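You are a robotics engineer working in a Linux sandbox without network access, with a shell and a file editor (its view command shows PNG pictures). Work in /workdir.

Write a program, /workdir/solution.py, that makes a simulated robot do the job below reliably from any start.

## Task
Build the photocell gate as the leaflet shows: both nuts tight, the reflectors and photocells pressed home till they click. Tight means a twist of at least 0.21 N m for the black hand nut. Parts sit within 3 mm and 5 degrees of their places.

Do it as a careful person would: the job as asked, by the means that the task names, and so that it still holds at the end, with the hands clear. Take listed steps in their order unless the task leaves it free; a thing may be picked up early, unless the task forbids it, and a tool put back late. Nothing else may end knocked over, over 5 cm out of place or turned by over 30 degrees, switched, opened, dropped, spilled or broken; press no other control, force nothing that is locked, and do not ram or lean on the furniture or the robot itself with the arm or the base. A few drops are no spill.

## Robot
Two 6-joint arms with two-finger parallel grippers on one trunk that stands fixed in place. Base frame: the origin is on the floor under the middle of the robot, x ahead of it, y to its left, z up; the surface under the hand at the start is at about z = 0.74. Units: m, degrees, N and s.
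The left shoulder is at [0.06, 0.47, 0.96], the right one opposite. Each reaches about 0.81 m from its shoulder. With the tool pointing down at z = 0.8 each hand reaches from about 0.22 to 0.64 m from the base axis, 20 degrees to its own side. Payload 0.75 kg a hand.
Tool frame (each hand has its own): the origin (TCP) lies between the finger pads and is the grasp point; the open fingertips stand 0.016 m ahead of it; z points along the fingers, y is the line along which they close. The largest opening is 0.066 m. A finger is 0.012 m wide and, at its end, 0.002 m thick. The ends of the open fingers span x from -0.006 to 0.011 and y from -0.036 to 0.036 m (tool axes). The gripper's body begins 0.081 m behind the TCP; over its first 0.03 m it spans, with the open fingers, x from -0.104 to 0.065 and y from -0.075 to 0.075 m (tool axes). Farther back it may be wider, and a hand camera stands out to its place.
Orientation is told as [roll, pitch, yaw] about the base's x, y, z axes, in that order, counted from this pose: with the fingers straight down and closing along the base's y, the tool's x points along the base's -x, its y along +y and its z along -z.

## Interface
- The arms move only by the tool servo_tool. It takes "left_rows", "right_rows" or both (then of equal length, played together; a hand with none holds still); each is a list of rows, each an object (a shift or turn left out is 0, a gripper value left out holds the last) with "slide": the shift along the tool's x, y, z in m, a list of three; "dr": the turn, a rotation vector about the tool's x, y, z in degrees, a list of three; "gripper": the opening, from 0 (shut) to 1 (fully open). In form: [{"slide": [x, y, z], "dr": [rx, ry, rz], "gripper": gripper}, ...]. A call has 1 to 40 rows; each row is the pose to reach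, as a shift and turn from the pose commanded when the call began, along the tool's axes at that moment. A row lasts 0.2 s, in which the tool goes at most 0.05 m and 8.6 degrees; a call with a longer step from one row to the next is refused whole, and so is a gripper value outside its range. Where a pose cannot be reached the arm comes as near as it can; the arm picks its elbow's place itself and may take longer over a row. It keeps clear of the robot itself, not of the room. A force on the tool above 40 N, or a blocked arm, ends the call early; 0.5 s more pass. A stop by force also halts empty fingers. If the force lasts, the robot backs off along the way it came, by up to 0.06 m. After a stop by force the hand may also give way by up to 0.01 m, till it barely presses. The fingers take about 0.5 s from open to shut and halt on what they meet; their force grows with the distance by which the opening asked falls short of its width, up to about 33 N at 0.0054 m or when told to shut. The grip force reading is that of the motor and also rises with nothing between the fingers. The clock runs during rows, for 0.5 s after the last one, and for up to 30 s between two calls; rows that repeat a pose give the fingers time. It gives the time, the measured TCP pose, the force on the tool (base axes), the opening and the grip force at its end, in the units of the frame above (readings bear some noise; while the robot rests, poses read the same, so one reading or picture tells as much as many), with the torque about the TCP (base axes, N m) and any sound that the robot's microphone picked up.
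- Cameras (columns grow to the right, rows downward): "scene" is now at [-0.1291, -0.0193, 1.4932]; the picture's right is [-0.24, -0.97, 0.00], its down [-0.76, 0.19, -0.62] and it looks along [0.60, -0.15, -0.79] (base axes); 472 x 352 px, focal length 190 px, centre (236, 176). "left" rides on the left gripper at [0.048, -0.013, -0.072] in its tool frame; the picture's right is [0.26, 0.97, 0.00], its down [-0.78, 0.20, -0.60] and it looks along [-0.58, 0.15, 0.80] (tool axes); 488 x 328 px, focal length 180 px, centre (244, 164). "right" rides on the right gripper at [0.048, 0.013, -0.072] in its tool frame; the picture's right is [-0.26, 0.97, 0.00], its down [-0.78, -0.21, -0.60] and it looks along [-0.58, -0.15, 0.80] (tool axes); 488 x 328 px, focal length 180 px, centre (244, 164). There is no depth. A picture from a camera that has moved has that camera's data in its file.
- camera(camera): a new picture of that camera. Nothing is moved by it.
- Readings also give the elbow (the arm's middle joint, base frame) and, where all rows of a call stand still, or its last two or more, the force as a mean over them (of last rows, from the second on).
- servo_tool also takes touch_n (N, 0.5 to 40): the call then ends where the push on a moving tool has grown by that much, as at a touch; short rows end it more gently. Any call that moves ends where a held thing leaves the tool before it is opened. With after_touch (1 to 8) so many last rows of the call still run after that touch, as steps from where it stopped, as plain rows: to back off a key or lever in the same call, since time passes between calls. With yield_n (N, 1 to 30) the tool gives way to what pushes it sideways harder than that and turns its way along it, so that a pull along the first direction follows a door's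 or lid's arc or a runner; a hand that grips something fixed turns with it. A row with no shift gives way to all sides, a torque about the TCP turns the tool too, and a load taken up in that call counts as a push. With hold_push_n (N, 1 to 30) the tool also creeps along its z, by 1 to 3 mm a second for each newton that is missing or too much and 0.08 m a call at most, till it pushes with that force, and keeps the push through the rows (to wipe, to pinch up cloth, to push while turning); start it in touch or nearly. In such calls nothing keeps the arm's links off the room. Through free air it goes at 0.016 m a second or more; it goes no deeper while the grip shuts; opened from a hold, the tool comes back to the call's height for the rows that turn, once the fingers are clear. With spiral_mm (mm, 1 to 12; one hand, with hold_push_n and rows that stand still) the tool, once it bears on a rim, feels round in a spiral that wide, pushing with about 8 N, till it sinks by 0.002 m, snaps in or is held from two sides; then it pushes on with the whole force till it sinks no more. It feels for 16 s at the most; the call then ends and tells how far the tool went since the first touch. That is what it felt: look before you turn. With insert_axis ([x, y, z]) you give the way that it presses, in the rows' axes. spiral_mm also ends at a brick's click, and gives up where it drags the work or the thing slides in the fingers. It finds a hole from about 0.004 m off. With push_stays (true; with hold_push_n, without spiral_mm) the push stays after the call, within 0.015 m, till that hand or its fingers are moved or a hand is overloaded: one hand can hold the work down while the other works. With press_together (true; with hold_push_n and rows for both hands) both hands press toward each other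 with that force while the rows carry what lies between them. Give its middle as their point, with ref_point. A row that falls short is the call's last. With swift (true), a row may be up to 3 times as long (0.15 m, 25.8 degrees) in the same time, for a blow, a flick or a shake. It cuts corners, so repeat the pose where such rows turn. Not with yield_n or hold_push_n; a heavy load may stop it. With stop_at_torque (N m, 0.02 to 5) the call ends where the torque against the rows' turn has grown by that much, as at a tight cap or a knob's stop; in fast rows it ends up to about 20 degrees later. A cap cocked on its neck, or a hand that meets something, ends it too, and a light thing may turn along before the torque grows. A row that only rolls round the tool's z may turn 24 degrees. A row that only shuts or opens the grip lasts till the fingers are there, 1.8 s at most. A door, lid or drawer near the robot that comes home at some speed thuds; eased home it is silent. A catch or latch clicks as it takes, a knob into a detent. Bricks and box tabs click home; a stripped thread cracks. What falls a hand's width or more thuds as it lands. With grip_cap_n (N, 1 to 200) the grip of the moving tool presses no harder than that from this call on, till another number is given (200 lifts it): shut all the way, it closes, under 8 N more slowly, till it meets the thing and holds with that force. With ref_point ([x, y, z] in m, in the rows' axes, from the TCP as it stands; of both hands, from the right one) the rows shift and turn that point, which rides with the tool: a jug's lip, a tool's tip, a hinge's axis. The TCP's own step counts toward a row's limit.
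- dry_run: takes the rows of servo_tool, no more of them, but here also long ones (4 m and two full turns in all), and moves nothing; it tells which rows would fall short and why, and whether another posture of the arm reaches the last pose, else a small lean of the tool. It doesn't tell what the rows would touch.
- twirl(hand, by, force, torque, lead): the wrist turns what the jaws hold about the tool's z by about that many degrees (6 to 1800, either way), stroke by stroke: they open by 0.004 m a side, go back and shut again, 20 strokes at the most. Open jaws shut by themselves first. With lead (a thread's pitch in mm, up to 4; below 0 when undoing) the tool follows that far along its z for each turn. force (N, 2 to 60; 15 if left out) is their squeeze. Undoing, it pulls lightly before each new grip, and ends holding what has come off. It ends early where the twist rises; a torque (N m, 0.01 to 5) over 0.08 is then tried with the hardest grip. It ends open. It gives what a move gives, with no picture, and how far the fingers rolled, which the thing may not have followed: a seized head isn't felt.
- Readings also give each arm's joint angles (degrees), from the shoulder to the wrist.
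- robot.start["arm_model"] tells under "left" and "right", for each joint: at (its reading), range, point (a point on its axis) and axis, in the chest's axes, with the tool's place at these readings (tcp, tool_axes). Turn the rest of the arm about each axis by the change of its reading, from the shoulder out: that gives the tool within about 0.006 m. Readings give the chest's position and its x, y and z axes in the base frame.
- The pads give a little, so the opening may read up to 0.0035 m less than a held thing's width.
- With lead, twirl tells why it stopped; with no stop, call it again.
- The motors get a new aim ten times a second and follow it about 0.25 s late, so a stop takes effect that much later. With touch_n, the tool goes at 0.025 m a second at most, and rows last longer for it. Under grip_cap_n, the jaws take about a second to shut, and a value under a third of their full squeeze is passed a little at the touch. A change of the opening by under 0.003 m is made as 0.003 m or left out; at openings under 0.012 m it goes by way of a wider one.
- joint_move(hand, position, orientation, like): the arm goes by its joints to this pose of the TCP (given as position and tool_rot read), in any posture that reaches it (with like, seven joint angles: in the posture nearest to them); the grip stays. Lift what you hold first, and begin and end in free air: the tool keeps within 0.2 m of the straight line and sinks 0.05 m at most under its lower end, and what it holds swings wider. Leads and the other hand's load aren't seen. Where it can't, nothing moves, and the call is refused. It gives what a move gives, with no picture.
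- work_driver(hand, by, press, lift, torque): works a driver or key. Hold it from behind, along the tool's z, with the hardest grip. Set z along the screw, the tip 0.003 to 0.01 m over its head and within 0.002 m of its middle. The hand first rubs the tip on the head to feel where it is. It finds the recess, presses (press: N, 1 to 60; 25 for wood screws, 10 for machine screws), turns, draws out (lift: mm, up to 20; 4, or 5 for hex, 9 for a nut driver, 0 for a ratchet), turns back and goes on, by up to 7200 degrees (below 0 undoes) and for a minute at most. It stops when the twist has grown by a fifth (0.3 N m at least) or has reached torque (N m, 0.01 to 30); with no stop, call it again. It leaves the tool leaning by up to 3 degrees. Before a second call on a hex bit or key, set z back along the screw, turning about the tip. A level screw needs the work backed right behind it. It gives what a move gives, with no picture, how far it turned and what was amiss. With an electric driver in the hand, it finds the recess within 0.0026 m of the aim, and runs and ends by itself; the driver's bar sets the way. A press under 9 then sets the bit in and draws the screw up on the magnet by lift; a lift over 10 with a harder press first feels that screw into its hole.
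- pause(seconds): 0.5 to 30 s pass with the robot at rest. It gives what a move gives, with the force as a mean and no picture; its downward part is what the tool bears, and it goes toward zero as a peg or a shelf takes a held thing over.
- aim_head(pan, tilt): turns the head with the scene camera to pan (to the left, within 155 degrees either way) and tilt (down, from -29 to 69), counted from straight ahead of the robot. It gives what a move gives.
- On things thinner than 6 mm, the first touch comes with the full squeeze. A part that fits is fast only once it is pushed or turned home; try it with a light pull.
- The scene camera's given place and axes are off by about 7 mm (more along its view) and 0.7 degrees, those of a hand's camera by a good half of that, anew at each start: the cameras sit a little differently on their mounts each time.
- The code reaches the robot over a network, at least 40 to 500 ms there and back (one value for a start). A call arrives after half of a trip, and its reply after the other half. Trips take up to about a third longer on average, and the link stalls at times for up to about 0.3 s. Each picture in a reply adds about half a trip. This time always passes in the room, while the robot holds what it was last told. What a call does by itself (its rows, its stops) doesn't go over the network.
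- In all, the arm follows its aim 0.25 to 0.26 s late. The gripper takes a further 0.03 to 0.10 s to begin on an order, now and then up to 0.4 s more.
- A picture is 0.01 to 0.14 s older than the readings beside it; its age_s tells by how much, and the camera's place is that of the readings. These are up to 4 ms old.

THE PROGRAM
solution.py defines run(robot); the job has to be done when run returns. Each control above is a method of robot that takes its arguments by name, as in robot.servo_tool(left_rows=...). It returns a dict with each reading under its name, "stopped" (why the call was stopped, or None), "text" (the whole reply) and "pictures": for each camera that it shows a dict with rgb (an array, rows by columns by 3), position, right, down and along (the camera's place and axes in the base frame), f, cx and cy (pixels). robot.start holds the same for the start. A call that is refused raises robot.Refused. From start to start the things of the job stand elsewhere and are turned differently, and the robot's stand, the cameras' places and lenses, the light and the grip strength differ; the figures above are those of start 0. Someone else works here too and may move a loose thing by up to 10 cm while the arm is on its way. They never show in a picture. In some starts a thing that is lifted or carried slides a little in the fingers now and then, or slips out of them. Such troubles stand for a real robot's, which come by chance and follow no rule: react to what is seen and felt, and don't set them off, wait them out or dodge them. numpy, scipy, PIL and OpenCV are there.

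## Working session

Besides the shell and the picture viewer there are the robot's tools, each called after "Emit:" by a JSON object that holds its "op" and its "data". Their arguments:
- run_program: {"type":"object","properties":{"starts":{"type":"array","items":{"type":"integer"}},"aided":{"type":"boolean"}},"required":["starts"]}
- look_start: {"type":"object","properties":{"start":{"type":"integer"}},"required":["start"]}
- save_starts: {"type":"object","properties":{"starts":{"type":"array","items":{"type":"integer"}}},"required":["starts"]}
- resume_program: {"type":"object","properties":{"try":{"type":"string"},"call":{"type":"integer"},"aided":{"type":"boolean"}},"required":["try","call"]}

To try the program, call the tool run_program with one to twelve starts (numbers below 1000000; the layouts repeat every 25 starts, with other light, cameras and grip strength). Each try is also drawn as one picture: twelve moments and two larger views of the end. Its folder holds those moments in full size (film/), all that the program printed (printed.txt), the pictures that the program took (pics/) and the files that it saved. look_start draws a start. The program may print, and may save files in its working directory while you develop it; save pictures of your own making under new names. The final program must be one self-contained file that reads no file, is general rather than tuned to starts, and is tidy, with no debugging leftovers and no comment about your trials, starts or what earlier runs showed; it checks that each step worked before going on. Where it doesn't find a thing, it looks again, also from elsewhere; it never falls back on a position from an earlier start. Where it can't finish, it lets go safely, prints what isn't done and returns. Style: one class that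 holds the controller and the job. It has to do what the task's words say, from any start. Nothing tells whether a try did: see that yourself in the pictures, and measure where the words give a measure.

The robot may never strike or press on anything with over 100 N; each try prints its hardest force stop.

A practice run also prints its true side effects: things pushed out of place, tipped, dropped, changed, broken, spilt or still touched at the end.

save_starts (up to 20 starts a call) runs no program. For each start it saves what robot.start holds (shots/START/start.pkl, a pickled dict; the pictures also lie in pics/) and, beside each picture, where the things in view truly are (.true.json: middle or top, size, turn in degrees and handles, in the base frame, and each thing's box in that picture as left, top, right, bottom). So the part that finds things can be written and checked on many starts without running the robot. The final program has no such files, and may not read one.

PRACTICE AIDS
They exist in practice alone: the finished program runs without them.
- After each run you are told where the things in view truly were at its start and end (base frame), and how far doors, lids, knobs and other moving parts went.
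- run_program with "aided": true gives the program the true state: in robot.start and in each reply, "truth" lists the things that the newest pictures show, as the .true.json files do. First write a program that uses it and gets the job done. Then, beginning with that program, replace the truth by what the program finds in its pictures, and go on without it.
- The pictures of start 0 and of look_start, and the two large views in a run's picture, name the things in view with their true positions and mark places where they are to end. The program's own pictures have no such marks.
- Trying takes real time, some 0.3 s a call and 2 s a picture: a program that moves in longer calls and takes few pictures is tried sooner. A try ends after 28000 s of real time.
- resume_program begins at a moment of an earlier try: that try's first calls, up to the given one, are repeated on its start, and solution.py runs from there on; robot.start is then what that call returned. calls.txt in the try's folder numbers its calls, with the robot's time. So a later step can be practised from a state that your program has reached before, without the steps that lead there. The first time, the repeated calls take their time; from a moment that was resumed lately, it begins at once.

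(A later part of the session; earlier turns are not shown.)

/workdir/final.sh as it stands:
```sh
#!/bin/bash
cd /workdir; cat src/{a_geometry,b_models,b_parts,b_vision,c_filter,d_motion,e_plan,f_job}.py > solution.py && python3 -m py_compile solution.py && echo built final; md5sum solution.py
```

```bash
cd /workdir; grep -n -E "===|LEAN|shifted|bear 10|SETBACK" runs/038_start137/log.txt | cut -c1-220
```

```text
17:[815 1963s] LEAN 3.01 +-0.17 TRUE 2.8 base [0.35, 0.292, 0.759] -75.0 posts [(-2, 0.826), (-2, 0.826)]
18:[820 1976s]     bear 10 w 0 moved [ 1.3  0.6 -0.1] foot [  0.7  -0.2 158.5] [-0.9, 0.6, 8.1] 0.9 base [0.35, 0.292, 0.759] -75.0 posts [(-2, 0.825), (-2, 0.825)]
19:[821 1977s]     bear 10 w 0 moved [0.1 0.  0. ] foot [  0.7  -0.3 158.5] [-2.0, 2.6, 8.6] 0.8 base [0.35, 0.292, 0.759] -75.0 posts [(-2, 0.825), (-2, 0.825)]
20:[822 1979s]     bear 10 w 0 moved [ 0.1  0.  -0. ] foot [  0.7  -0.4 158.5] [-2.1, 2.0, 8.7] 0.8 base [0.35, 0.292, 0.759] -75.0 posts [(-2, 0.825), (-2, 0.825)]
21:[823 1980s]     bear 10 w 0 moved [0. 0. 0.] foot [  0.7  -0.4 158.5] [0.2, -0.6, 9.4] 0.5 base [0.35, 0.292, 0.759] -75.0 posts [(-2, 0.825), (-2, 0.825)]
22:[824 1982s]     bear 10 w 0 moved [0. 0. 0.] foot [  0.7  -0.4 158.5] [0.7, 0.5, 10.1] 0.5 base [0.35, 0.292, 0.759] -75.0 posts [(-2, 0.825), (-2, 0.825)]
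23:[825 1983s]     bear 10 w 0 moved [0. 0. 0.] foot [  0.7  -0.4 158.5] [0.1, -0.5, 8.5] 0.5 base [0.35, 0.292, 0.759] -75.0 posts [(-2, 0.825), (-2, 0.825)]
24:[826 1984s]     bear 10 w 0 moved [0. 0. 0.] foot [  0.7  -0.4 158.5] [0.4, -0.1, 9.8] 0.5 base [0.35, 0.292, 0.759] -75.0 posts [(-2, 0.825), (-2, 0.825)]
25:[827 1986s]     bear 10 w 0 moved [0.1 0.  0. ] foot [  0.7  -0.5 158.5] [0.5, 0.0, 9.4] 0.5 base [0.35, 0.292, 0.759] -75.0 posts [(-2, 0.825), (-2, 0.825)]
27:[830 1991s]   shifted: TRUE 0.3 base [0.35, 0.292, 0.759] -75.0 posts [(-2, 0.825), (-2, 0.825)]
28:[834 2002s] LEAN 0.41 +-0.16 TRUE 0.3 base [0.35, 0.292, 0.759] -75.0 posts [(-2, 0.825), (-2, 0.825)]
29:[834 2002s] === leaning on purpose -3.2
30:[839 2015s]     bear 10 w 0 moved [2.2 0.5 0.1] foot [  0.6  -1.5 158.7] [0.9, -0.7, 14.0] -1.5 base [0.35, 0.292, 0.759] -75.0 posts [(-2, 0.825), (-2, 0.825)]
31:[840 2016s]     bear 10 w 0 moved [ 0.3  0.1 -0. ] foot [  0.6  -1.8 158.7] [0.5, -0.6, 12.4] -2.2 base [0.35, 0.292, 0.759] -75.0 posts [(-2, 0.825), (-2, 0.825)]
32:[841 2018s]     bear 10 w 0 moved [-0.   0.1  0. ] foot [  0.7  -1.9 158.7] [1.2, -1.6, 12.3] -2.2 base [0.35, 0.292, 0.759] -75.0 posts [(-2, 0.825), (-2, 0.825)]
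33:[842 2019s]     bear 10 w 0 moved [0. 0. 0.] foot [  0.7  -1.9 158.7] [1.2, -1.6, 12.0] -2.2 base [0.35, 0.292, 0.759] -75.0 posts [(-2, 0.825), (-2, 0.825)]
34:[843 2021s]     bear 10 w 0 moved [ 0.   0.  -0.1] foot [  0.7  -1.9 158.6] [1.1, -0.8, 12.6] -2.2 base [0.35, 0.292, 0.759] -75.0 posts [(-2, 0.825), (-2, 0.825)]
35:[844 2022s]     bear 10 w 0 moved [0. 0. 0.] foot [  0.7  -1.9 158.6] [1.4, -1.2, 12.5] -2.2 base [0.35, 0.292, 0.759] -75.0 posts [(-2, 0.825), (-2, 0.825)]
36:[845 2024s]     bear 10 w 0 moved [ 0. -0. -0.] foot [  0.7  -1.9 158.6] [0.3, -0.6, 11.5] -2.2 base [0.35, 0.292, 0.759] -75.0 posts [(-2, 0.825), (-2, 0.825)]
37:[846 2025s]     bear 10 w 0 moved [0. 0. 0.] foot [  0.7  -1.9 158.6] [0.9, 0.4, 12.2] -2.2 base [0.35, 0.292, 0.759] -75.0 posts [(-2, 0.825), (-2, 0.825)]
39:[849 2030s]   shifted: TRUE -2.0 base [0.35, 0.292, 0.759] -75.0 posts [(-2, 0.826), (-2, 0.826)]
40:[853 2041s] LEAN -1.80 +-0.17 TRUE -2.0 base [0.35, 0.292, 0.759] -75.0 posts [(-2, 0.826), (-2, 0.826)]
41:[858 2054s]     bear 10 w 0 moved [-0.4 -0.1 -0.1] foot [  0.6  -1.6 159.2] [5.4, -2.4, 8.8] -1.2 base [0.35, 0.292, 0.759] -75.0 posts [(-2, 0.825), (-2, 0.825)]
42:[859 2056s]     bear 10 w 0 moved [-0.3 -0.1  0.1] foot [  0.6  -1.3 159.3] [5.3, -2.8, 7.4] -1.2 base [0.35, 0.292, 0.759] -75.0 posts [(-2, 0.825), (-2, 0.825)]
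43:[860 2057s]     bear 10 w 0 moved [-0.3 -0.1 -0. ] foot [  0.5  -1.  159.3] [5.8, -3.6, 8.8] -1.2 base [0.35, 0.292, 0.759] -75.0 posts [(-2, 0.825), (-2, 0.825)]
44:[861 2059s]     bear 10 w 0 moved [-0.2 -0.  -0.1] foot [  0.6  -0.8 159.2] [4.3, -2.5, 8.8] -0.5 base [0.35, 0.292, 0.759] -75.0 posts [(-2, 0.825), (-2, 0.825)]
45:[862 2060s]     bear 10 w 0 moved [-0.1  0.  -0.1] foot [  0.6  -0.7 159.1] [3.5, -2.4, 9.9] -0.2 base [0.35, 0.292, 0.759] -75.0 posts [(-2, 0.825), (-2, 0.825)]
46:[863 2062s]     bear 10 w 0 moved [ 0.  -0.1 -0. ] foot [  0.5  -0.7 159.1] [3.6, -1.8, 11.2] -0.2 base [0.35, 0.292, 0.759] -75.0 posts [(-2, 0.825), (-2, 0.825)]
47:[864 2063s]     bear 10 w 0 moved [-0.1 -0.  -0. ] foot [  0.5  -0.6 159.1] [2.8, -1.6, 11.1] -0.2 base [0.35, 0.292, 0.759] -75.0 posts [(-2, 0.825), (-2, 0.825)]
48:[865 2064s]     bear 10 w 0 moved [-0.1 -0.  -0. ] foot [  0.6  -0.5 159.1] [3.0, -2.2, 9.8] -0.2 base [0.35, 0.292, 0.759] -75.0 posts [(-2, 0.825), (-2, 0.825)]
50:[868 2070s]   shifted: TRUE -0.2 base [0.35, 0.292, 0.759] -75.0 posts [(-2, 0.825), (-2, 0.825)]
51:[872 2081s] LEAN 0.25 +-0.16 TRUE -0.2 base [0.35, 0.292, 0.759] -75.0 posts [(-2, 0.825), (-2, 0.825)]
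52:[872 2081s] === straighten True
53:[872 2081s] === leaning on purpose 3.2
54:[877 2094s]     bear 10 w 0 moved [-1.2 -0.4 -0.3] foot [  0.7   1.5 158.6] [1.1, -0.4, 8.9] 0.9 base [0.35, 0.292, 0.759] -75.0 posts [(-2, 0.825), (-2, 0.825)]
55:[878 2096s]     bear 10 w 0 moved [-0.1 -0.1  0. ] foot [  0.6   1.6 158.6] [1.4, -0.8, 9.2] 0.9 base [0.35, 0.292, 0.759] -75.0 posts [(-2, 0.825), (-2, 0.825)]
56:[879 2097s]     bear 10 w 0 moved [-0.1 -0.  -0. ] foot [  0.6   1.7 158.6] [2.1, -0.5, 8.3] 0.9 base [0.35, 0.292, 0.759] -75.0 posts [(-2, 0.825), (-2, 0.825)]
57:[880 2098s]     bear 10 w 0 moved [-0.1 -0.  -0. ] foot [  0.7   1.8 158.6] [3.5, -1.0, 7.9] 0.9 base [0.35, 0.292, 0.759] -75.0 posts [(-2, 0.825), (-2, 0.825)]
58:[881 2100s]     bear 10 w 0 moved [-0.1 -0.  -0. ] foot [  0.7   1.9 158.6] [1.9, 0.5, 9.4] 0.9 base [0.35, 0.292, 0.759] -75.0 posts [(-2, 0.825), (-2, 0.825)]
59:[882 2101s]     bear 10 w 0 moved [0. 0. 0.] foot [  0.7   1.9 158.6] [2.2, -0.5, 9.7] 0.9 base [0.35, 0.292, 0.759] -75.0 posts [(-2, 0.825), (-2, 0.825)]
60:[883 2103s]     bear 10 w 0 moved [-0.1 -0.   0. ] foot [  0.7   2.  158.6] [2.1, -0.6, 10.9] 0.9 base [0.35, 0.292, 0.759] -75.0 posts [(-2, 0.825), (-2, 0.825)]
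61:[884 2104s]     bear 10 w 0 moved [0. 0. 0.] foot [  0.7   2.  158.6] [0.8, -0.3, 8.9] 1.1 base [0.35, 0.292, 0.759] -75.0 posts [(-2, 0.825), (-2, 0.825)]
63:[887 2110s]   shifted: TRUE 0.9 base [0.35, 0.292, 0.759] -75.0 posts [(-2, 0.825), (-2, 0.825)]
64:[891 2121s] LEAN 1.32 +-0.16 TRUE 0.9 base [0.35, 0.292, 0.759] -75.0 posts [(-2, 0.825), (-2, 0.825)]
65:[896 2135s]     bear 10 w 0 moved [1.4 0.  0.1] foot [  0.6  -0.4 158.9] [3.4, -2.5, 11.3] -0.2 base [0.35, 0.292, 0.759] -75.0 posts [(-2, 0.825), (-2, 0.825)]
67:[899 2140s]   shifted: TRUE -0.2 base [0.35, 0.292, 0.759] -75.0 posts [(-2, 0.825), (-2, 0.825)]
68:[903 2151s] LEAN 0.41 +-0.16 TRUE -0.2 base [0.35, 0.292, 0.759] -75.0 posts [(-2, 0.825), (-2, 0.825)]
69:[903 2151s] === straighten True
70:[903 2151s] === leaning on purpose -2.0
71:[908 2164s]     bear 10 w 0 moved [ 0.4  0.1 -0.1] foot [  0.6   0.4 158.4] [-0.8, 1.2, 9.4] -0.2 base [0.35, 0.292, 0.759] -75.0 posts [(-2, 0.825), (-2, 0.825)]
72:[909 2166s]     bear 10 w 0 moved [1.  0.2 0.2] foot [  0.5  -0.6 158.6] [0.6, -0.2, 11.1] -1.2 base [0.35, 0.292, 0.759] -75.0 posts [(-2, 0.825), (-2, 0.825)]
73:[910 2167s]     bear 10 w 0 moved [ 0.1  0.1 -0. ] foot [  0.6  -0.7 158.5] [0.9, -0.5, 12.4] -1.4 base [0.35, 0.292, 0.759] -75.0 posts [(-2, 0.825), (-2, 0.825)]
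74:[911 2169s]     bear 10 w 0 moved [0.1 0.  0. ] foot [  0.5  -0.8 158.5] [1.0, -0.3, 11.7] -1.4 base [0.35, 0.292, 0.759] -75.0 posts [(-2, 0.825), (-2, 0.825)]
75:[912 2170s]     bear 10 w 0 moved [0. 0. 0.] foot [  0.5  -0.8 158.5] [-0.1, -0.5, 11.7] -1.4 base [0.35, 0.292, 0.759] -75.0 posts [(-2, 0.825), (-2, 0.825)]
76:[913 2172s]     bear 10 w 0 moved [ 0.  0. -0.] foot [  0.6  -0.9 158.5] [-0.2, 0.8, 11.3] -1.4 base [0.35, 0.292, 0.759] -75.0 posts [(-2, 0.825), (-2, 0.825)]
77:[914 2173s]     bear 10 w 0 moved [0. 0. 0.] foot [  0.6  -0.9 158.5] [-1.3, 1.4, 9.9] -1.4 base [0.35, 0.292, 0.759] -75.0 posts [(-2, 0.825), (-2, 0.825)]
78:[915 2174s]     bear 10 w 0 moved [0. 0. 0.] foot [  0.6  -0.9 158.5] [-0.7, 0.6, 8.4] -1.4 base [0.35, 0.292, 0.759] -75.0 posts [(-2, 0.825), (-2, 0.825)]
80:[918 2180s]   shifted: TRUE -1.4 base [0.35, 0.292, 0.759] -75.0 posts [(-2, 0.826), (-2, 0.826)]
81:[922 2190s] LEAN -1.33 +-0.17 TRUE -1.4 base [0.35, 0.292, 0.759] -75.0 posts [(-2, 0.826), (-2, 0.826)]
82:[927 2204s]     bear 10 w 0 moved [-0.5 -0.  -0.1] foot [  0.7  -2.1 158.8] [3.0, -2.0, 7.7] -1.2 base [0.35, 0.292, 0.759] -75.0 posts [(-2, 0.825), (-2, 0.825)]
83:[928 2205s]     bear 10 w 0 moved [-0.4 -0.  -0. ] foot [  0.8  -1.7 158.8] [1.6, -0.7, 9.2] -1.2 base [0.35, 0.292, 0.759] -75.0 posts [(-2, 0.825), (-2, 0.825)]
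84:[929 2206s]     bear 10 w 0 moved [-0.1 -0.   0. ] foot [  0.8  -1.6 158.8] [2.9, -1.0, 8.6] -1.2 base [0.35, 0.292, 0.759] -75.0 posts [(-2, 0.825), (-2, 0.825)]
85:[930 2208s]     bear 10 w 0 moved [-0.1 -0.  -0. ] foot [  0.8  -1.5 158.8] [2.4, -0.8, 8.5] -0.7 base [0.35, 0.292, 0.759] -75.0 posts [(-2, 0.825), (-2, 0.825)]
87:[933 2213s]   shifted: TRUE -0.2 base [0.35, 0.292, 0.759] -75.0 posts [(-2, 0.825), (-2, 0.825)]
88:[937 2225s] LEAN -0.14 +-0.16 TRUE -0.2 base [0.35, 0.292, 0.759] -75.0 posts [(-2, 0.825), (-2, 0.825)]
89:[937 2225s] === straighten True
90:[937 2225s] === leaning on purpose 2.0
91:[942 2238s]     bear 10 w 0 moved [-1.4 -0.3 -0.3] foot [  0.5   0.7 158.7] [0.9, -0.8, 6.5] 0.9 base [0.35, 0.292, 0.759] -75.0 posts [(-2, 0.825), (-1, 0.825)]
92:[943 2239s]     bear 10 w 0 moved [-0.1 -0.  -0.1] foot [  0.6   0.9 158.6] [1.7, -0.9, 8.2] 0.9 base [0.35, 0.292, 0.759] -75.0 posts [(-2, 0.825), (-2, 0.825)]
93:[944 2241s]     bear 10 w 0 moved [0. 0. 0.] foot [  0.6   0.9 158.6] [0.9, -1.0, 9.9] 0.9 base [0.35, 0.292, 0.759] -75.0 posts [(-2, 0.825), (-2, 0.825)]
94:[945 2242s]     bear 10 w 0 moved [0. 0. 0.] foot [  0.6   0.9 158.6] [1.3, -1.0, 9.1] 0.9 base [0.35, 0.292, 0.759] -75.0 posts [(-2, 0.825), (-2, 0.825)]
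95:[946 2244s]     bear 10 w 0 moved [ 0. -0.  0.] foot [  0.6   0.8 158.6] [1.2, 0.2, 9.1] 0.9 base [0.35, 0.292, 0.759] -75.0 posts [(-2, 0.825), (-2, 0.825)]
96:[947 2245s]     bear 10 w 0 moved [0. 0. 0.] foot [  0.6   0.8 158.6] [0.4, -2.3, 9.0] 0.9 base [0.35, 0.292, 0.759] -75.0 posts [(-2, 0.825), (-2, 0.825)]
97:[948 2246s]     bear 10 w 0 moved [0. 0. 0.] foot [  0.6   0.8 158.6] [0.9, -0.7, 9.1] 0.9 base [0.35, 0.292, 0.759] -75.0 posts [(-2, 0.825), (-2, 0.825)]
98:[949 2248s]     bear 10 w 0 moved [-0.1 -0.  -0. ] foot [  0.6   0.9 158.6] [0.3, -0.4, 9.5] 0.9 base [0.35, 0.292, 0.759] -75.0 posts [(-2, 0.825), (-2, 0.825)]
100:[952 2253s]   shifted: TRUE 0.9 base [0.35, 0.292, 0.759] -75.0 posts [(-2, 0.825), (-1, 0.825)]
101:[956 2264s] LEAN 1.35 +-0.16 TRUE 0.9 base [0.35, 0.292, 0.759] -75.0 posts [(-2, 0.825), (-1, 0.825)]
102:[961 2278s]     bear 10 w 0 moved [ 1.4  0.2 -0.1] foot [  0.6  -1.6 158. ] [3.4, -1.1, 13.0] -0.3 base [0.35, 0.292, 0.759] -75.0 posts [(-2, 0.825), (-1, 0.825)]
104:[964 2283s]   shifted: TRUE -0.2 base [0.35, 0.292, 0.759] -75.0 posts [(-2, 0.825), (-1, 0.825)]
105:[968 2294s] LEAN -0.18 +-0.16 TRUE -0.2 base [0.35, 0.292, 0.759] -75.0 posts [(-2, 0.825), (-1, 0.825)]
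106:[968 2294s] === straighten True
```

```bash
cd /workdir; ./final.sh; cp solution.py finals/v3.py; rm -rf src039; cp -r src src039; wc solution.py; python3 -m pyflakes solution.py 2>/dev/null | head; grep -n -E "^class |^def run|open\(|pickle|truth" solution.py; sed -n 1,30p solution.py
```

```text
built final
8cb873345d8463861517f53414a743b3  solution.py
  2015  13611 112465 solution.py
618:class GateBuilder:
2010:def run(robot):
"""Builds the photocell gate of the leaflet with two soft arms and their cameras.

One Kalman filter holds the arms' calibration and the poses of all things; every picture updates it by fitting
the edges of part models. The base is slid to where the left arm can work on it from straight above, parts out of
that arm's reach are passed over the table, and each part is fitted and checked in the leaflet's order.
Lengths are in metres and angles in degrees, except that part drawings are in millimetres and twists use radians.
"""
from contextlib import suppress
from functools import lru_cache
from heapq import heapify, heappop, heappush
from itertools import islice
from types import SimpleNamespace as Record

import cv2
import numpy as np
from scipy.spatial import ConvexHull, cKDTree
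from scipy.spatial.transform import Rotation

MM = 1e-3
TABLE = 0.74
X, Y, Z = np.eye(3)


# ---------------------------------------------------------------- poses

def frame(place=(0, 0, 0), axes=np.eye(3)):
    pose = np.eye(4)
    pose[:3, :3], pose[:3, 3] = axes, place
    return pose
```

Emit:
{"op": "run_program", "data": {"starts": [1024,1025,1026,1027,1028,1029,1030,1031,1032,1033,1034,1035]}}

```text
start 1024: the program ran to its end; ended at 1617 s after 766 calls; force stops 0; side effects: none; picture: runs/039_start1024/film.png
truly, at the start (base frame, m): gate base middle [0.374, 0.275, 0.759], turned 177.0 degrees; gate post middle [0.56, 0.296, 0.816], turned -90.0 degrees; guide block middle [0.399, 0.398, 0.755], turned -28.0 degrees; gate post middle [0.56, 0.244, 0.816], turned -90.0 degrees; guide block middle [0.63, 0.307, 0.755], turned -166.0 degrees; cross bar middle [0.485, 0.106, 0.747], turned -168.0 degrees; black hand nut middle [0.459, -0.03, 0.748], turned 163.0 degrees; black hand nut middle [0.352, -0.206, 0.748], turned -140.0 degrees; barrel photocell middle [0.296, -0.206, 0.783], turned 179.0 degrees; reflector middle [0.491, -0.084, 0.747], turned 162.0 degrees; barrel photocell middle [0.535, -0.403, 0.783], turned 18.0 degrees; reflector middle [0.644, -0.261, 0.747], turned -104.0 degrees; barrel photocell middle [0.405, -0.094, 0.783], turned 18.0 degrees; reflector middle [0.354, -0.064, 0.747], turned -87.0 degrees
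truly, at the end (base frame, m): gate base middle [0.386, 0.367, 0.759], turned -148.0 degrees; gate post middle [0.294, 0.31, 0.825], turned -150.0 degrees; guide block middle [0.294, 0.31, 0.793], turned 31.0 degrees; gate post middle [0.477, 0.425, 0.825], turned 30.0 degrees; guide block middle [0.477, 0.425, 0.793], turned -150.0 degrees; cross bar middle [0.386, 0.367, 0.875], turned -148.0 degrees; black hand nut middle [0.477, 0.425, 0.891], turned -90.0 degrees; black hand nut middle [0.294, 0.31, 0.891], turned 33.0 degrees; barrel photocell middle [0.386, 0.367, 0.885], turned -118.0 degrees; reflector middle [0.386, 0.367, 0.761], turned -136.0 degrees; barrel photocell middle [0.342, 0.34, 0.885], turned 109.0 degrees; reflector middle [0.341, 0.34, 0.761], turned 2.0 degrees; barrel photocell middle [0.43, 0.395, 0.885], turned 89.0 degrees; reflector middle [0.43, 0.395, 0.761], turned 22.0 degrees
Setback: the block slipped out of the fingers
Setback: the bar does not lie as it seemed to
Setback: the bar does not lie as it seemed to
Setback: the bar does not lie as it seemed to
The gate is built.

start 1025: the program ran to its end; ended at 1583 s after 734 calls; force stops 0; side effects: none; picture: runs/039_start1025/film.png
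truly, at the start (base frame, m): gate base middle [0.47, 0.025, 0.759], turned -90.0 degrees; gate post middle [0.56, 0.296, 0.816], turned -90.0 degrees; guide block middle [0.344, 0.085, 0.755], turned 110.0 degrees; gate post middle [0.56, 0.244, 0.816], turned -90.0 degrees; guide block middle [0.338, 0.197, 0.755], turned 171.0 degrees; cross bar middle [0.61, 0.054, 0.747], turned 77.0 degrees; black hand nut middle [0.634, -0.267, 0.748], turned -155.0 degrees; black hand nut middle [0.455, -0.165, 0.748], turned -64.0 degrees; barrel photocell middle [0.253, -0.245, 0.783], turned 68.0 degrees; reflector middle [0.305, -0.222, 0.747], turned -148.0 degrees; barrel photocell middle [0.509, -0.33, 0.783], turned 133.0 degrees; reflector middle [0.312, -0.319, 0.747], turned -96.0 degrees; barrel photocell middle [0.563, -0.318, 0.783], turned -153.0 degrees; reflector middle [0.341, -0.006, 0.747], turned -111.0 degrees
truly, at the end (base frame, m): gate base middle [0.383, 0.369, 0.759], turned -78.0 degrees; gate post middle [0.361, 0.475, 0.825], turned -80.0 degrees; guide block middle [0.405, 0.263, 0.793], turned 100.0 degrees; gate post middle [0.405, 0.264, 0.825], turned 10.0 degrees; guide block middle [0.361, 0.475, 0.793], turned -80.0 degrees; cross bar middle [0.383, 0.37, 0.875], turned -78.0 degrees; black hand nut middle [0.361, 0.475, 0.891], turned -50.0 degrees; black hand nut middle [0.405, 0.264, 0.891], turned -75.0 degrees; barrel photocell middle [0.393, 0.319, 0.885], turned 122.0 degrees; reflector middle [0.372, 0.42, 0.761], turned -99.0 degrees; barrel photocell middle [0.383, 0.37, 0.885], turned -141.0 degrees; reflector middle [0.383, 0.369, 0.761], turned -26.0 degrees; barrel photocell middle [0.372, 0.42, 0.885], turned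 -98.0 degrees; reflector middle [0.394, 0.318, 0.761], turned -69.0 degrees
Setback: the reflector is not where it was
The gate is built.

start 1026: the program ran to its end; ended at 1655 s after 731 calls; force stops 0; side effects: none; picture: runs/039_start1026/film.png
truly, at the start (base frame, m): gate base middle [0.422, 0.052, 0.759], turned 20.0 degrees; gate post middle [0.56, 0.296, 0.816], turned -90.0 degrees; guide block middle [0.349, 0.241, 0.755], turned 87.0 degrees; gate post middle [0.56, 0.244, 0.816], turned -90.0 degrees; guide block middle [0.637, 0.348, 0.755], turned -159.0 degrees; cross bar middle [0.621, 0.037, 0.747], turned -82.0 degrees; black hand nut middle [0.417, -0.077, 0.748], turned 77.0 degrees; black hand nut middle [0.632, -0.378, 0.748], turned -100.0 degrees; barrel photocell middle [0.279, -0.337, 0.783], turned -83.0 degrees; reflector middle [0.712, -0.31, 0.747], turned 20.0 degrees; barrel photocell middle [0.374, -0.136, 0.783], turned 121.0 degrees; reflector middle [0.256, -0.17, 0.747], turned 51.0 degrees; barrel photocell middle [0.661, -0.349, 0.753], turned 92.0 degrees; reflector middle [0.473, -0.307, 0.747], turned 8.0 degrees
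truly, at the end (base frame, m): gate base middle [0.36, 0.284, 0.759], turned 86.0 degrees; gate post middle [0.352, 0.176, 0.825], turned -97.0 degrees; guide block middle [0.352, 0.176, 0.793], turned 84.0 degrees; gate post middle [0.368, 0.391, 0.825], turned -7.0 degrees; guide block middle [0.368, 0.392, 0.793], turned -97.0 degrees; cross bar middle [0.359, 0.284, 0.875], turned -94.0 degrees; black hand nut middle [0.367, 0.391, 0.891], turned 112.0 degrees; black hand nut middle [0.351, 0.176, 0.891], turned -167.0 degrees; barrel photocell middle [0.359, 0.284, 0.885], turned -27.0 degrees; reflector middle [0.356, 0.232, 0.761], turned 75.0 degrees; barrel photocell middle [0.362, 0.336, 0.885], turned 163.0 degrees; reflector middle [0.364, 0.336, 0.761], turned 168.0 degrees; barrel photocell middle [0.661, -0.349, 0.753], turned 92.0 degrees; reflector middle [0.36, 0.284, 0.761], turned 61.0 degrees
Setback: the nut is not where it was
Setback: no photocell can be got hold of
Setback: no photocell can be got hold of
Setback: no photocell can be got hold of
Setback: no photocell can be got hold of
Setback: no photocell can be got hold of
Setback: no photocell can be got hold of
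Setback: no photocell can be got hold of
Setback: no photocell can be got hold of
Setback: no photocell can be got hold of
Setback: no photocell can be got hold of
Setback: no photocell can be got hold of
Not done: the photocell at 52 mm from the middle of the base.

start 1027: the program ran to its end; ended at 1444 s after 679 calls; force stops 0; side effects: none; picture: runs/039_start1027/film.png
truly, at the start (base frame, m): gate base middle [0.47, 0.024, 0.759], turned -90.0 degrees; gate post middle [0.56, 0.296, 0.816], turned -90.0 degrees; guide block middle [0.338, 0.329, 0.755], turned 141.0 degrees; gate post middle [0.56, 0.244, 0.816], turned -90.0 degrees; guide block middle [0.514, 0.445, 0.755], turned 93.0 degrees; cross bar middle [0.598, 0.033, 0.747], turned 104.0 degrees; black hand nut middle [0.343, -0.049, 0.748], turned 156.0 degrees; black hand nut middle [0.681, -0.196, 0.748], turned 90.0 degrees; barrel photocell middle [0.377, 0.011, 0.783], turned -43.0 degrees; reflector middle [0.338, 0.101, 0.747], turned 18.0 degrees; barrel photocell middle [0.482, -0.27, 0.783], turned -94.0 degrees; reflector middle [0.511, -0.142, 0.747], turned -179.0 degrees; barrel photocell middle [0.365, -0.238, 0.783], turned 84.0 degrees; reflector middle [0.547, -0.212, 0.747], turned 118.0 degrees
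truly, at the end (base frame, m): gate base middle [0.354, 0.339, 0.759], turned -72.0 degrees; gate post middle [0.32, 0.441, 0.825], turned -74.0 degrees; guide block middle [0.32, 0.441, 0.793], turned 106.0 degrees; gate post middle [0.388, 0.236, 0.825], turned -74.0 degrees; guide block middle [0.388, 0.236, 0.793], turned 106.0 degrees; cross bar middle [0.354, 0.339, 0.875], turned 108.0 degrees; black hand nut middle [0.388, 0.236, 0.891], turned -173.0 degrees; black hand nut middle [0.32, 0.441, 0.891], turned 92.0 degrees; barrel photocell middle [0.37, 0.29, 0.885], turned -10.0 degrees; reflector middle [0.371, 0.289, 0.761], turned 36.0 degrees; barrel photocell middle [0.337, 0.388, 0.885], turned -20.0 degrees; reflector middle [0.354, 0.339, 0.761], turned -116.0 degrees; barrel photocell middle [0.354, 0.339, 0.885], turned 147.0 degrees; reflector middle [0.338, 0.388, 0.761], turned -133.0 degrees
The gate is built.

start 1028: the program ran to its end; ended at 1700 s after 718 calls; force stops 0; side effects: none; picture: runs/039_start1028/film.png
truly, at the start (base frame, m): gate base middle [0.41, 0.052, 0.759], turned -3.0 degrees; gate post middle [0.56, 0.296, 0.816], turned -90.0 degrees; guide block middle [0.262, 0.256, 0.755], turned -24.0 degrees; gate post middle [0.56, 0.244, 0.816], turned -90.0 degrees; guide block middle [0.485, 0.165, 0.755], turned -11.0 degrees; cross bar middle [0.61, 0.059, 0.747], turned -81.0 degrees; black hand nut middle [0.529, -0.119, 0.748], turned 174.0 degrees; black hand nut middle [0.703, -0.182, 0.748], turned 120.0 degrees; barrel photocell middle [0.387, -0.216, 0.783], turned -116.0 degrees; reflector middle [0.445, -0.137, 0.747], turned 144.0 degrees; barrel photocell middle [0.538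, -0.043, 0.783], turned -89.0 degrees; reflector middle [0.367, -0.281, 0.747], turned 156.0 degrees; barrel photocell middle [0.527, -0.251, 0.783], turned -87.0 degrees; reflector middle [0.53, -0.301, 0.747], turned -128.0 degrees
truly, at the end (base frame, m): gate base middle [0.374, 0.267, 0.759], turned 70.0 degrees; gate post middle [0.336, 0.165, 0.825], turned -114.0 degrees; guide block middle [0.411, 0.368, 0.793], turned 68.0 degrees; gate post middle [0.411, 0.368, 0.825], turned -23.0 degrees; guide block middle [0.336, 0.165, 0.793], turned 68.0 degrees; cross bar middle [0.373, 0.266, 0.875], turned -110.0 degrees; black hand nut middle [0.411, 0.368, 0.891], turned -23.0 degrees; black hand nut middle [0.336, 0.165, 0.891], turned 142.0 degrees; barrel photocell middle [0.391, 0.315, 0.885], turned -62.0 degrees; reflector middle [0.392, 0.315, 0.761], turned -163.0 degrees; barrel photocell middle [0.373, 0.266, 0.885], turned -50.0 degrees; reflector middle [0.374, 0.267, 0.761], turned -137.0 degrees; barrel photocell middle [0.356, 0.217, 0.885], turned -33.0 degrees; reflector middle [0.356, 0.218, 0.761], turned -87.0 degrees
The gate is built.

start 1029: the program ran to its end; ended at 1583 s after 695 calls; force stops 0; side effects: none; picture: runs/039_start1029/film.png
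truly, at the start (base frame, m): gate base middle [0.37, 0.144, 0.759], turned 23.0 degrees; gate post middle [0.56, 0.296, 0.816], turned -90.0 degrees; guide block middle [0.4, 0.343, 0.755], turned 163.0 degrees; gate post middle [0.56, 0.244, 0.816], turned -90.0 degrees; guide block middle [0.652, 0.34, 0.755], turned -174.0 degrees; cross bar middle [0.597, 0.062, 0.747], turned 74.0 degrees; black hand nut middle [0.507, -0.3, 0.748], turned -89.0 degrees; black hand nut middle [0.399, -0.054, 0.748], turned 138.0 degrees; barrel photocell middle [0.643, -0.338, 0.783], turned 94.0 degrees; reflector middle [0.519, -0.359, 0.747], turned -162.0 degrees; barrel photocell middle [0.431, -0.233, 0.783], turned 164.0 degrees; reflector middle [0.488, -0.11, 0.747], turned -139.0 degrees; barrel photocell middle [0.506, -0.054, 0.783], turned 93.0 degrees; reflector middle [0.46, -0.179, 0.747], turned -76.0 degrees
truly, at the end (base frame, m): gate base middle [0.368, 0.27, 0.759], turned 60.0 degrees; gate post middle [0.314, 0.177, 0.825], turned -123.0 degrees; guide block middle [0.314, 0.177, 0.793], turned -122.0 degrees; gate post middle [0.422, 0.364, 0.825], turned -32.0 degrees; guide block middle [0.422, 0.364, 0.793], turned -122.0 degrees; cross bar middle [0.369, 0.27, 0.875], turned -120.0 degrees; black hand nut middle [0.314, 0.177, 0.891], turned -66.0 degrees; black hand nut middle [0.422, 0.364, 0.891], turned 179.0 degrees; barrel photocell middle [0.343, 0.225, 0.885], turned 151.0 degrees; reflector middle [0.342, 0.225, 0.761], turned -116.0 degrees; barrel photocell middle [0.369, 0.27, 0.885], turned -136.0 degrees; reflector middle [0.394, 0.315, 0.761], turned -95.0 degrees; barrel photocell middle [0.395, 0.315, 0.885], turned 107.0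 degrees; reflector middle [0.368, 0.27, 0.761], turned -13.0 degrees
The gate is built.

start 1030: the program ran to its end; ended at 1667 s after 686 calls; force stops 0; side effects: none; picture: runs/039_start1030/film.png
truly, at the start (base frame, m): gate base middle [0.488, 0.024, 0.759], turned -95.0 degrees; gate post middle [0.56, 0.296, 0.816], turned -90.0 degrees; guide block middle [0.546, 0.395, 0.755], turned -52.0 degrees; gate post middle [0.56, 0.244, 0.816], turned -90.0 degrees; guide block middle [0.337, -0.026, 0.755], turned 42.0 degrees; cross bar middle [0.376, 0.27, 0.747], turned -26.0 degrees; black hand nut middle [0.292, -0.258, 0.748], turned -164.0 degrees; black hand nut middle [0.465, -0.298, 0.748], turned 61.0 degrees; barrel photocell middle [0.604, -0.03, 0.783], turned -62.0 degrees; reflector middle [0.513, -0.211, 0.747], turned 101.0 degrees; barrel photocell middle [0.589, 0.096, 0.783], turned 71.0 degrees; reflector middle [0.394, -0.229, 0.747], turned 148.0 degrees; barrel photocell middle [0.382, -0.146, 0.783], turned -151.0 degrees; reflector middle [0.575, -0.085, 0.747], turned -177.0 degrees
truly, at the end (base frame, m): gate base middle [0.369, 0.222, 0.759], turned -64.0 degrees; gate post middle [0.322, 0.319, 0.825], turned -157.0 degrees; guide block middle [0.322, 0.319, 0.793], turned -66.0 degrees; gate post middle [0.416, 0.125, 0.825], turned -66.0 degrees; guide block middle [0.416, 0.125, 0.793], turned 113.0 degrees; cross bar middle [0.368, 0.222, 0.875], turned -64.0 degrees; black hand nut middle [0.416, 0.125, 0.891], turned -170.0 degrees; black hand nut middle [0.322, 0.319, 0.891], turned 70.0 degrees; barrel photocell middle [0.368, 0.222, 0.885], turned -20.0 degrees; reflector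 middle [0.346, 0.269, 0.761], turned 156.0 degrees; barrel photocell middle [0.346, 0.269, 0.885], turned 67.0 degrees; reflector middle [0.392, 0.175, 0.761], turned -153.0 degrees; barrel photocell middle [0.391, 0.175, 0.885], turned -123.0 degrees; reflector middle [0.369, 0.222, 0.761], turned -105.0 degrees
The gate is built.

start 1031: the program ran to its end; ended at 1568 s after 724 calls; force stops 0; side effects: none; picture: runs/039_start1031/film.png
truly, at the start (base frame, m): gate base middle [0.361, 0.054, 0.759], turned 110.0 degrees; gate post middle [0.56, 0.296, 0.816], turned -90.0 degrees; guide block middle [0.453, 0.293, 0.755], turned -152.0 degrees; gate post middle [0.56, 0.244, 0.816], turned -90.0 degrees; guide block middle [0.506, 0.152, 0.755], turned 107.0 degrees; cross bar middle [0.636, 0.03, 0.747], turned -92.0 degrees; black hand nut middle [0.48, -0.238, 0.748], turned -80.0 degrees; black hand nut middle [0.51, -0.06, 0.748], turned -141.0 degrees; barrel photocell middle [0.66, -0.344, 0.783], turned -30.0 degrees; reflector middle [0.717, -0.302, 0.747], turned -51.0 degrees; barrel photocell middle [0.511, -0.122, 0.783], turned -97.0 degrees; reflector middle [0.536, 0.078, 0.747], turned 114.0 degrees; barrel photocell middle [0.49, -0.366, 0.783], turned -66.0 degrees; reflector middle [0.413, -0.279, 0.747], turned -24.0 degrees
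truly, at the end (base frame, m): gate base middle [0.337, 0.278, 0.759], turned 97.0 degrees; gate post middle [0.324, 0.385, 0.825], turned -86.0 degrees; guide block middle [0.323, 0.385, 0.793], turned -85.0 degrees; guide block middle [0.35, 0.171, 0.793], turned 95.0 degrees; cross bar middle [0.336, 0.278, 0.875], turned -83.0 degrees; black hand nut middle [0.324, 0.385, 0.891], turned -88.0 degrees; black hand nut middle [0.35, 0.171, 0.891], turned 175.0 degrees; barrel photocell middle [0.33, 0.33, 0.885], turned 50.0 degrees; reflector middle [0.33, 0.33, 0.761], turned 33.0 degrees; barrel photocell middle [0.343, 0.226, 0.885], turned -56.0 degrees; reflector middle [0.343, 0.226, 0.761], turned 120.0 degrees; barrel photocell middle [0.336, 0.278, 0.885], turned 3.0 degrees; reflector middle [0.337, 0.278, 0.761], turned 27.0 degrees
The gate is built.

start 1032: the program ran to its end; ended at 1811 s after 735 calls; force stops 0; side effects: none; picture: runs/039_start1032/film.png
truly, at the start (base frame, m): gate base middle [0.459, 0.075, 0.759], turned 80.0 degrees; gate post middle [0.56, 0.296, 0.816], turned -90.0 degrees; guide block middle [0.54, 0.377, 0.755], turned -99.0 degrees; gate post middle [0.56, 0.244, 0.816], turned -90.0 degrees; guide block middle [0.269, 0.205, 0.755], turned -109.0 degrees; cross bar middle [0.587, 0.082, 0.747], turned -88.0 degrees; black hand nut middle [0.431, -0.359, 0.748], turned 105.0 degrees; black hand nut middle [0.359, -0.198, 0.748], turned -45.0 degrees; barrel photocell middle [0.546, -0.164, 0.783], turned 9.0 degrees; reflector middle [0.42, -0.207, 0.747], turned 99.0 degrees; barrel photocell middle [0.623, -0.225, 0.783], turned -114.0 degrees; reflector middle [0.488, -0.265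, 0.747], turned 99.0 degrees; barrel photocell middle [0.743, -0.183, 0.783], turned -166.0 degrees; reflector middle [0.289, -0.297, 0.747], turned 69.0 degrees; leaflet middle [0.749, 0.102, 0.873], turned -97.0 degrees
truly, at the end (base frame, m): gate base middle [0.349, 0.341, 0.759], turned 109.0 degrees; gate post middle [0.313, 0.443, 0.825], turned -73.0 degrees; guide block middle [0.313, 0.443, 0.793], turned -73.0 degrees; gate post middle [0.385, 0.239, 0.825], turned -72.0 degrees; guide block middle [0.384, 0.239, 0.793], turned -72.0 degrees; cross bar middle [0.348, 0.341, 0.875], turned -71.0 degrees; black hand nut middle [0.313, 0.443, 0.891], turned -165.0 degrees; black hand nut middle [0.385, 0.239, 0.891], turned -66.0 degrees; barrel photocell middle [0.366, 0.292, 0.885], turned 105.0 degrees; reflector middle [0.349, 0.341, 0.761], turned 148.0 degrees; barrel photocell middle [0.348, 0.341, 0.885], turned -11.0 degrees; reflector middle [0.332, 0.39, 0.761], turned 164.0 degrees; barrel photocell middle [0.331, 0.39, 0.885], turned -102.0 degrees; reflector middle [0.366, 0.292, 0.761], turned 132.0 degrees
Setback: the reflector is not where it was
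The gate is built.

start 1033: the program ran to its end; ended at 1546 s after 744 calls; force stops 0; side effects: none; picture: runs/039_start1033/film.png
truly, at the start (base frame, m): gate base middle [0.49, 0.034, 0.759], turned -88.0 degrees; gate post middle [0.56, 0.296, 0.816], turned -90.0 degrees; guide block middle [0.48, 0.356, 0.755], turned 68.0 degrees; gate post middle [0.56, 0.244, 0.816], turned -90.0 degrees; guide block middle [0.664, 0.351, 0.755], turned 132.0 degrees; cross bar middle [0.586, 0.059, 0.747], turned -87.0 degrees; black hand nut middle [0.366, 0.086, 0.748], turned -26.0 degrees; black hand nut middle [0.615, -0.379, 0.748], turned 64.0 degrees; barrel photocell middle [0.382, -0.024, 0.783], turned 112.0 degrees; reflector middle [0.345, -0.207, 0.747], turned 169.0 degrees; barrel photocell middle [0.557, -0.253, 0.785], turned -104.0 degrees; reflector middle [0.322, -0.381, 0.747], turned -27.0 degrees; barrel photocell middle [0.258, -0.132, 0.783], turned 173.0 degrees; reflector middle [0.412, -0.222, 0.747], turned -129.0 degrees; leaflet middle [0.743, 0.028, 0.873], turned -91.0 degrees
truly, at the end (base frame, m): gate base middle [0.362, 0.343, 0.759], turned -69.0 degrees; gate post middle [0.323, 0.444, 0.825], turned -72.0 degrees; guide block middle [0.4, 0.242, 0.793], turned 108.0 degrees; gate post middle [0.4, 0.242, 0.825], turned -72.0 degrees; guide block middle [0.323, 0.444, 0.793], turned 109.0 degrees; cross bar middle [0.362, 0.344, 0.875], turned -69.0 degrees; black hand nut middle [0.4, 0.242, 0.891], turned -14.0 degrees; black hand nut middle [0.323, 0.444, 0.891], turned 91.0 degrees; barrel photocell middle [0.38, 0.295, 0.885], turned -106.0 degrees; reflector middle [0.38, 0.294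, 0.761], turned -140.0 degrees; barrel photocell middle [0.343, 0.392, 0.885], turned 3.0 degrees; reflector middle [0.343, 0.392, 0.761], turned 53.0 degrees; barrel photocell middle [0.362, 0.344, 0.885], turned -156.0 degrees; reflector middle [0.362, 0.343, 0.761], turned -63.0 degrees
The gate is built.

start 1034: the program ran to its end; ended at 1566 s after 714 calls; force stops 0; side effects: none; picture: runs/039_start1034/film.png
truly, at the start (base frame, m): gate base middle [0.487, 0.061, 0.759], turned -93.0 degrees; gate post middle [0.56, 0.296, 0.816], turned -90.0 degrees; guide block middle [0.424, 0.297, 0.755], turned 29.0 degrees; gate post middle [0.56, 0.244, 0.816], turned -90.0 degrees; guide block middle [0.244, 0.056, 0.755], turned -45.0 degrees; cross bar middle [0.588, 0.057, 0.747], turned -86.0 degrees; black hand nut middle [0.359, -0.024, 0.748], turned -33.0 degrees; black hand nut middle [0.648, -0.149, 0.748], turned 59.0 degrees; barrel photocell middle [0.443, -0.129, 0.783], turned 73.0 degrees; reflector middle [0.321, -0.332, 0.747], turned -164.0 degrees; barrel photocell middle [0.435, -0.226, 0.783], turned 151.0 degrees; reflector middle [0.382, -0.121, 0.747], turned 21.0 degrees; barrel photocell middle [0.372, -0.271, 0.783], turned -36.0 degrees; reflector middle [0.363, 0.1, 0.747], turned -72.0 degrees
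truly, at the end (base frame, m): gate base middle [0.357, 0.342, 0.759], turned -66.0 degrees; gate post middle [0.313, 0.44, 0.825], turned -67.0 degrees; guide block middle [0.313, 0.441, 0.793], turned 113.0 degrees; gate post middle [0.401, 0.244, 0.825], turned -68.0 degrees; guide block middle [0.401, 0.244, 0.793], turned 111.0 degrees; cross bar middle [0.356, 0.342, 0.875], turned -66.0 degrees; black hand nut middle [0.401, 0.244, 0.891], turned -54.0 degrees; black hand nut middle [0.313, 0.44, 0.891], turned 74.0 degrees; barrel photocell middle [0.378, 0.294, 0.885], turned 127.0 degrees; reflector middle [0.336, 0.39, 0.761], turned -95.0 degrees; barrel photocell middle [0.356, 0.342, 0.885], turned -139.0 degrees; reflector middle [0.357, 0.342, 0.761], turned 73.0 degrees; barrel photocell middle [0.335, 0.389, 0.885], turned 32.0 degrees; reflector middle [0.378, 0.295, 0.761], turned -49.0 degrees
The gate is built.

start 1035: the program ran to its end; ended at 1741 s after 769 calls; force stops 0; side effects: none; picture: runs/039_start1035/film.png
truly, at the start (base frame, m): gate base middle [0.409, 0.305, 0.759], turned -91.0 degrees; gate post middle [0.56, 0.296, 0.816], turned -90.0 degrees; guide block middle [0.543, 0.404, 0.755], turned 14.0 degrees; gate post middle [0.56, 0.244, 0.816], turned -90.0 degrees; guide block middle [0.611, 0.107, 0.755], turned -137.0 degrees; cross bar middle [0.413, 0.012, 0.747], turned -98.0 degrees; black hand nut middle [0.604, -0.383, 0.748], turned -178.0 degrees; black hand nut middle [0.492, -0.032, 0.748], turned -95.0 degrees; barrel photocell middle [0.525, 0.023, 0.783], turned -156.0 degrees; reflector middle [0.747, -0.27, 0.747], turned -108.0 degrees; barrel photocell middle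 [0.658, -0.262, 0.783], turned 0.0 degrees; reflector middle [0.535, -0.199, 0.747], turned 86.0 degrees; barrel photocell middle [0.29, -0.282, 0.783], turned 137.0 degrees; reflector middle [0.28, -0.174, 0.747], turned -18.0 degrees
truly, at the end (base frame, m): gate base middle [0.409, 0.305, 0.759], turned -91.0 degrees; gate post middle [0.411, 0.413, 0.825], turned -94.0 degrees; guide block middle [0.411, 0.413, 0.793], turned 87.0 degrees; gate post middle [0.408, 0.197, 0.825], turned -2.0 degrees; guide block middle [0.407, 0.197, 0.793], turned -93.0 degrees; cross bar middle [0.409, 0.305, 0.875], turned -91.0 degrees; black hand nut middle [0.412, 0.413, 0.891], turned -89.0 degrees; black hand nut middle [0.408, 0.197, 0.891], turned -120.0 degrees; barrel photocell middle [0.409, 0.305, 0.885], turned -139.0 degrees; reflector middle [0.41, 0.357, 0.761], turned -51.0 degrees; barrel photocell middle [0.408, 0.253, 0.885], turned 76.0 degrees; reflector middle [0.409, 0.305, 0.761], turned 173.0 degrees; barrel photocell middle [0.41, 0.357, 0.885], turned -164.0 degrees; reflector middle [0.408, 0.253, 0.761], turned 28.0 degrees
Setback: the fingers did not close well on the photocell
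The gate is built.
```

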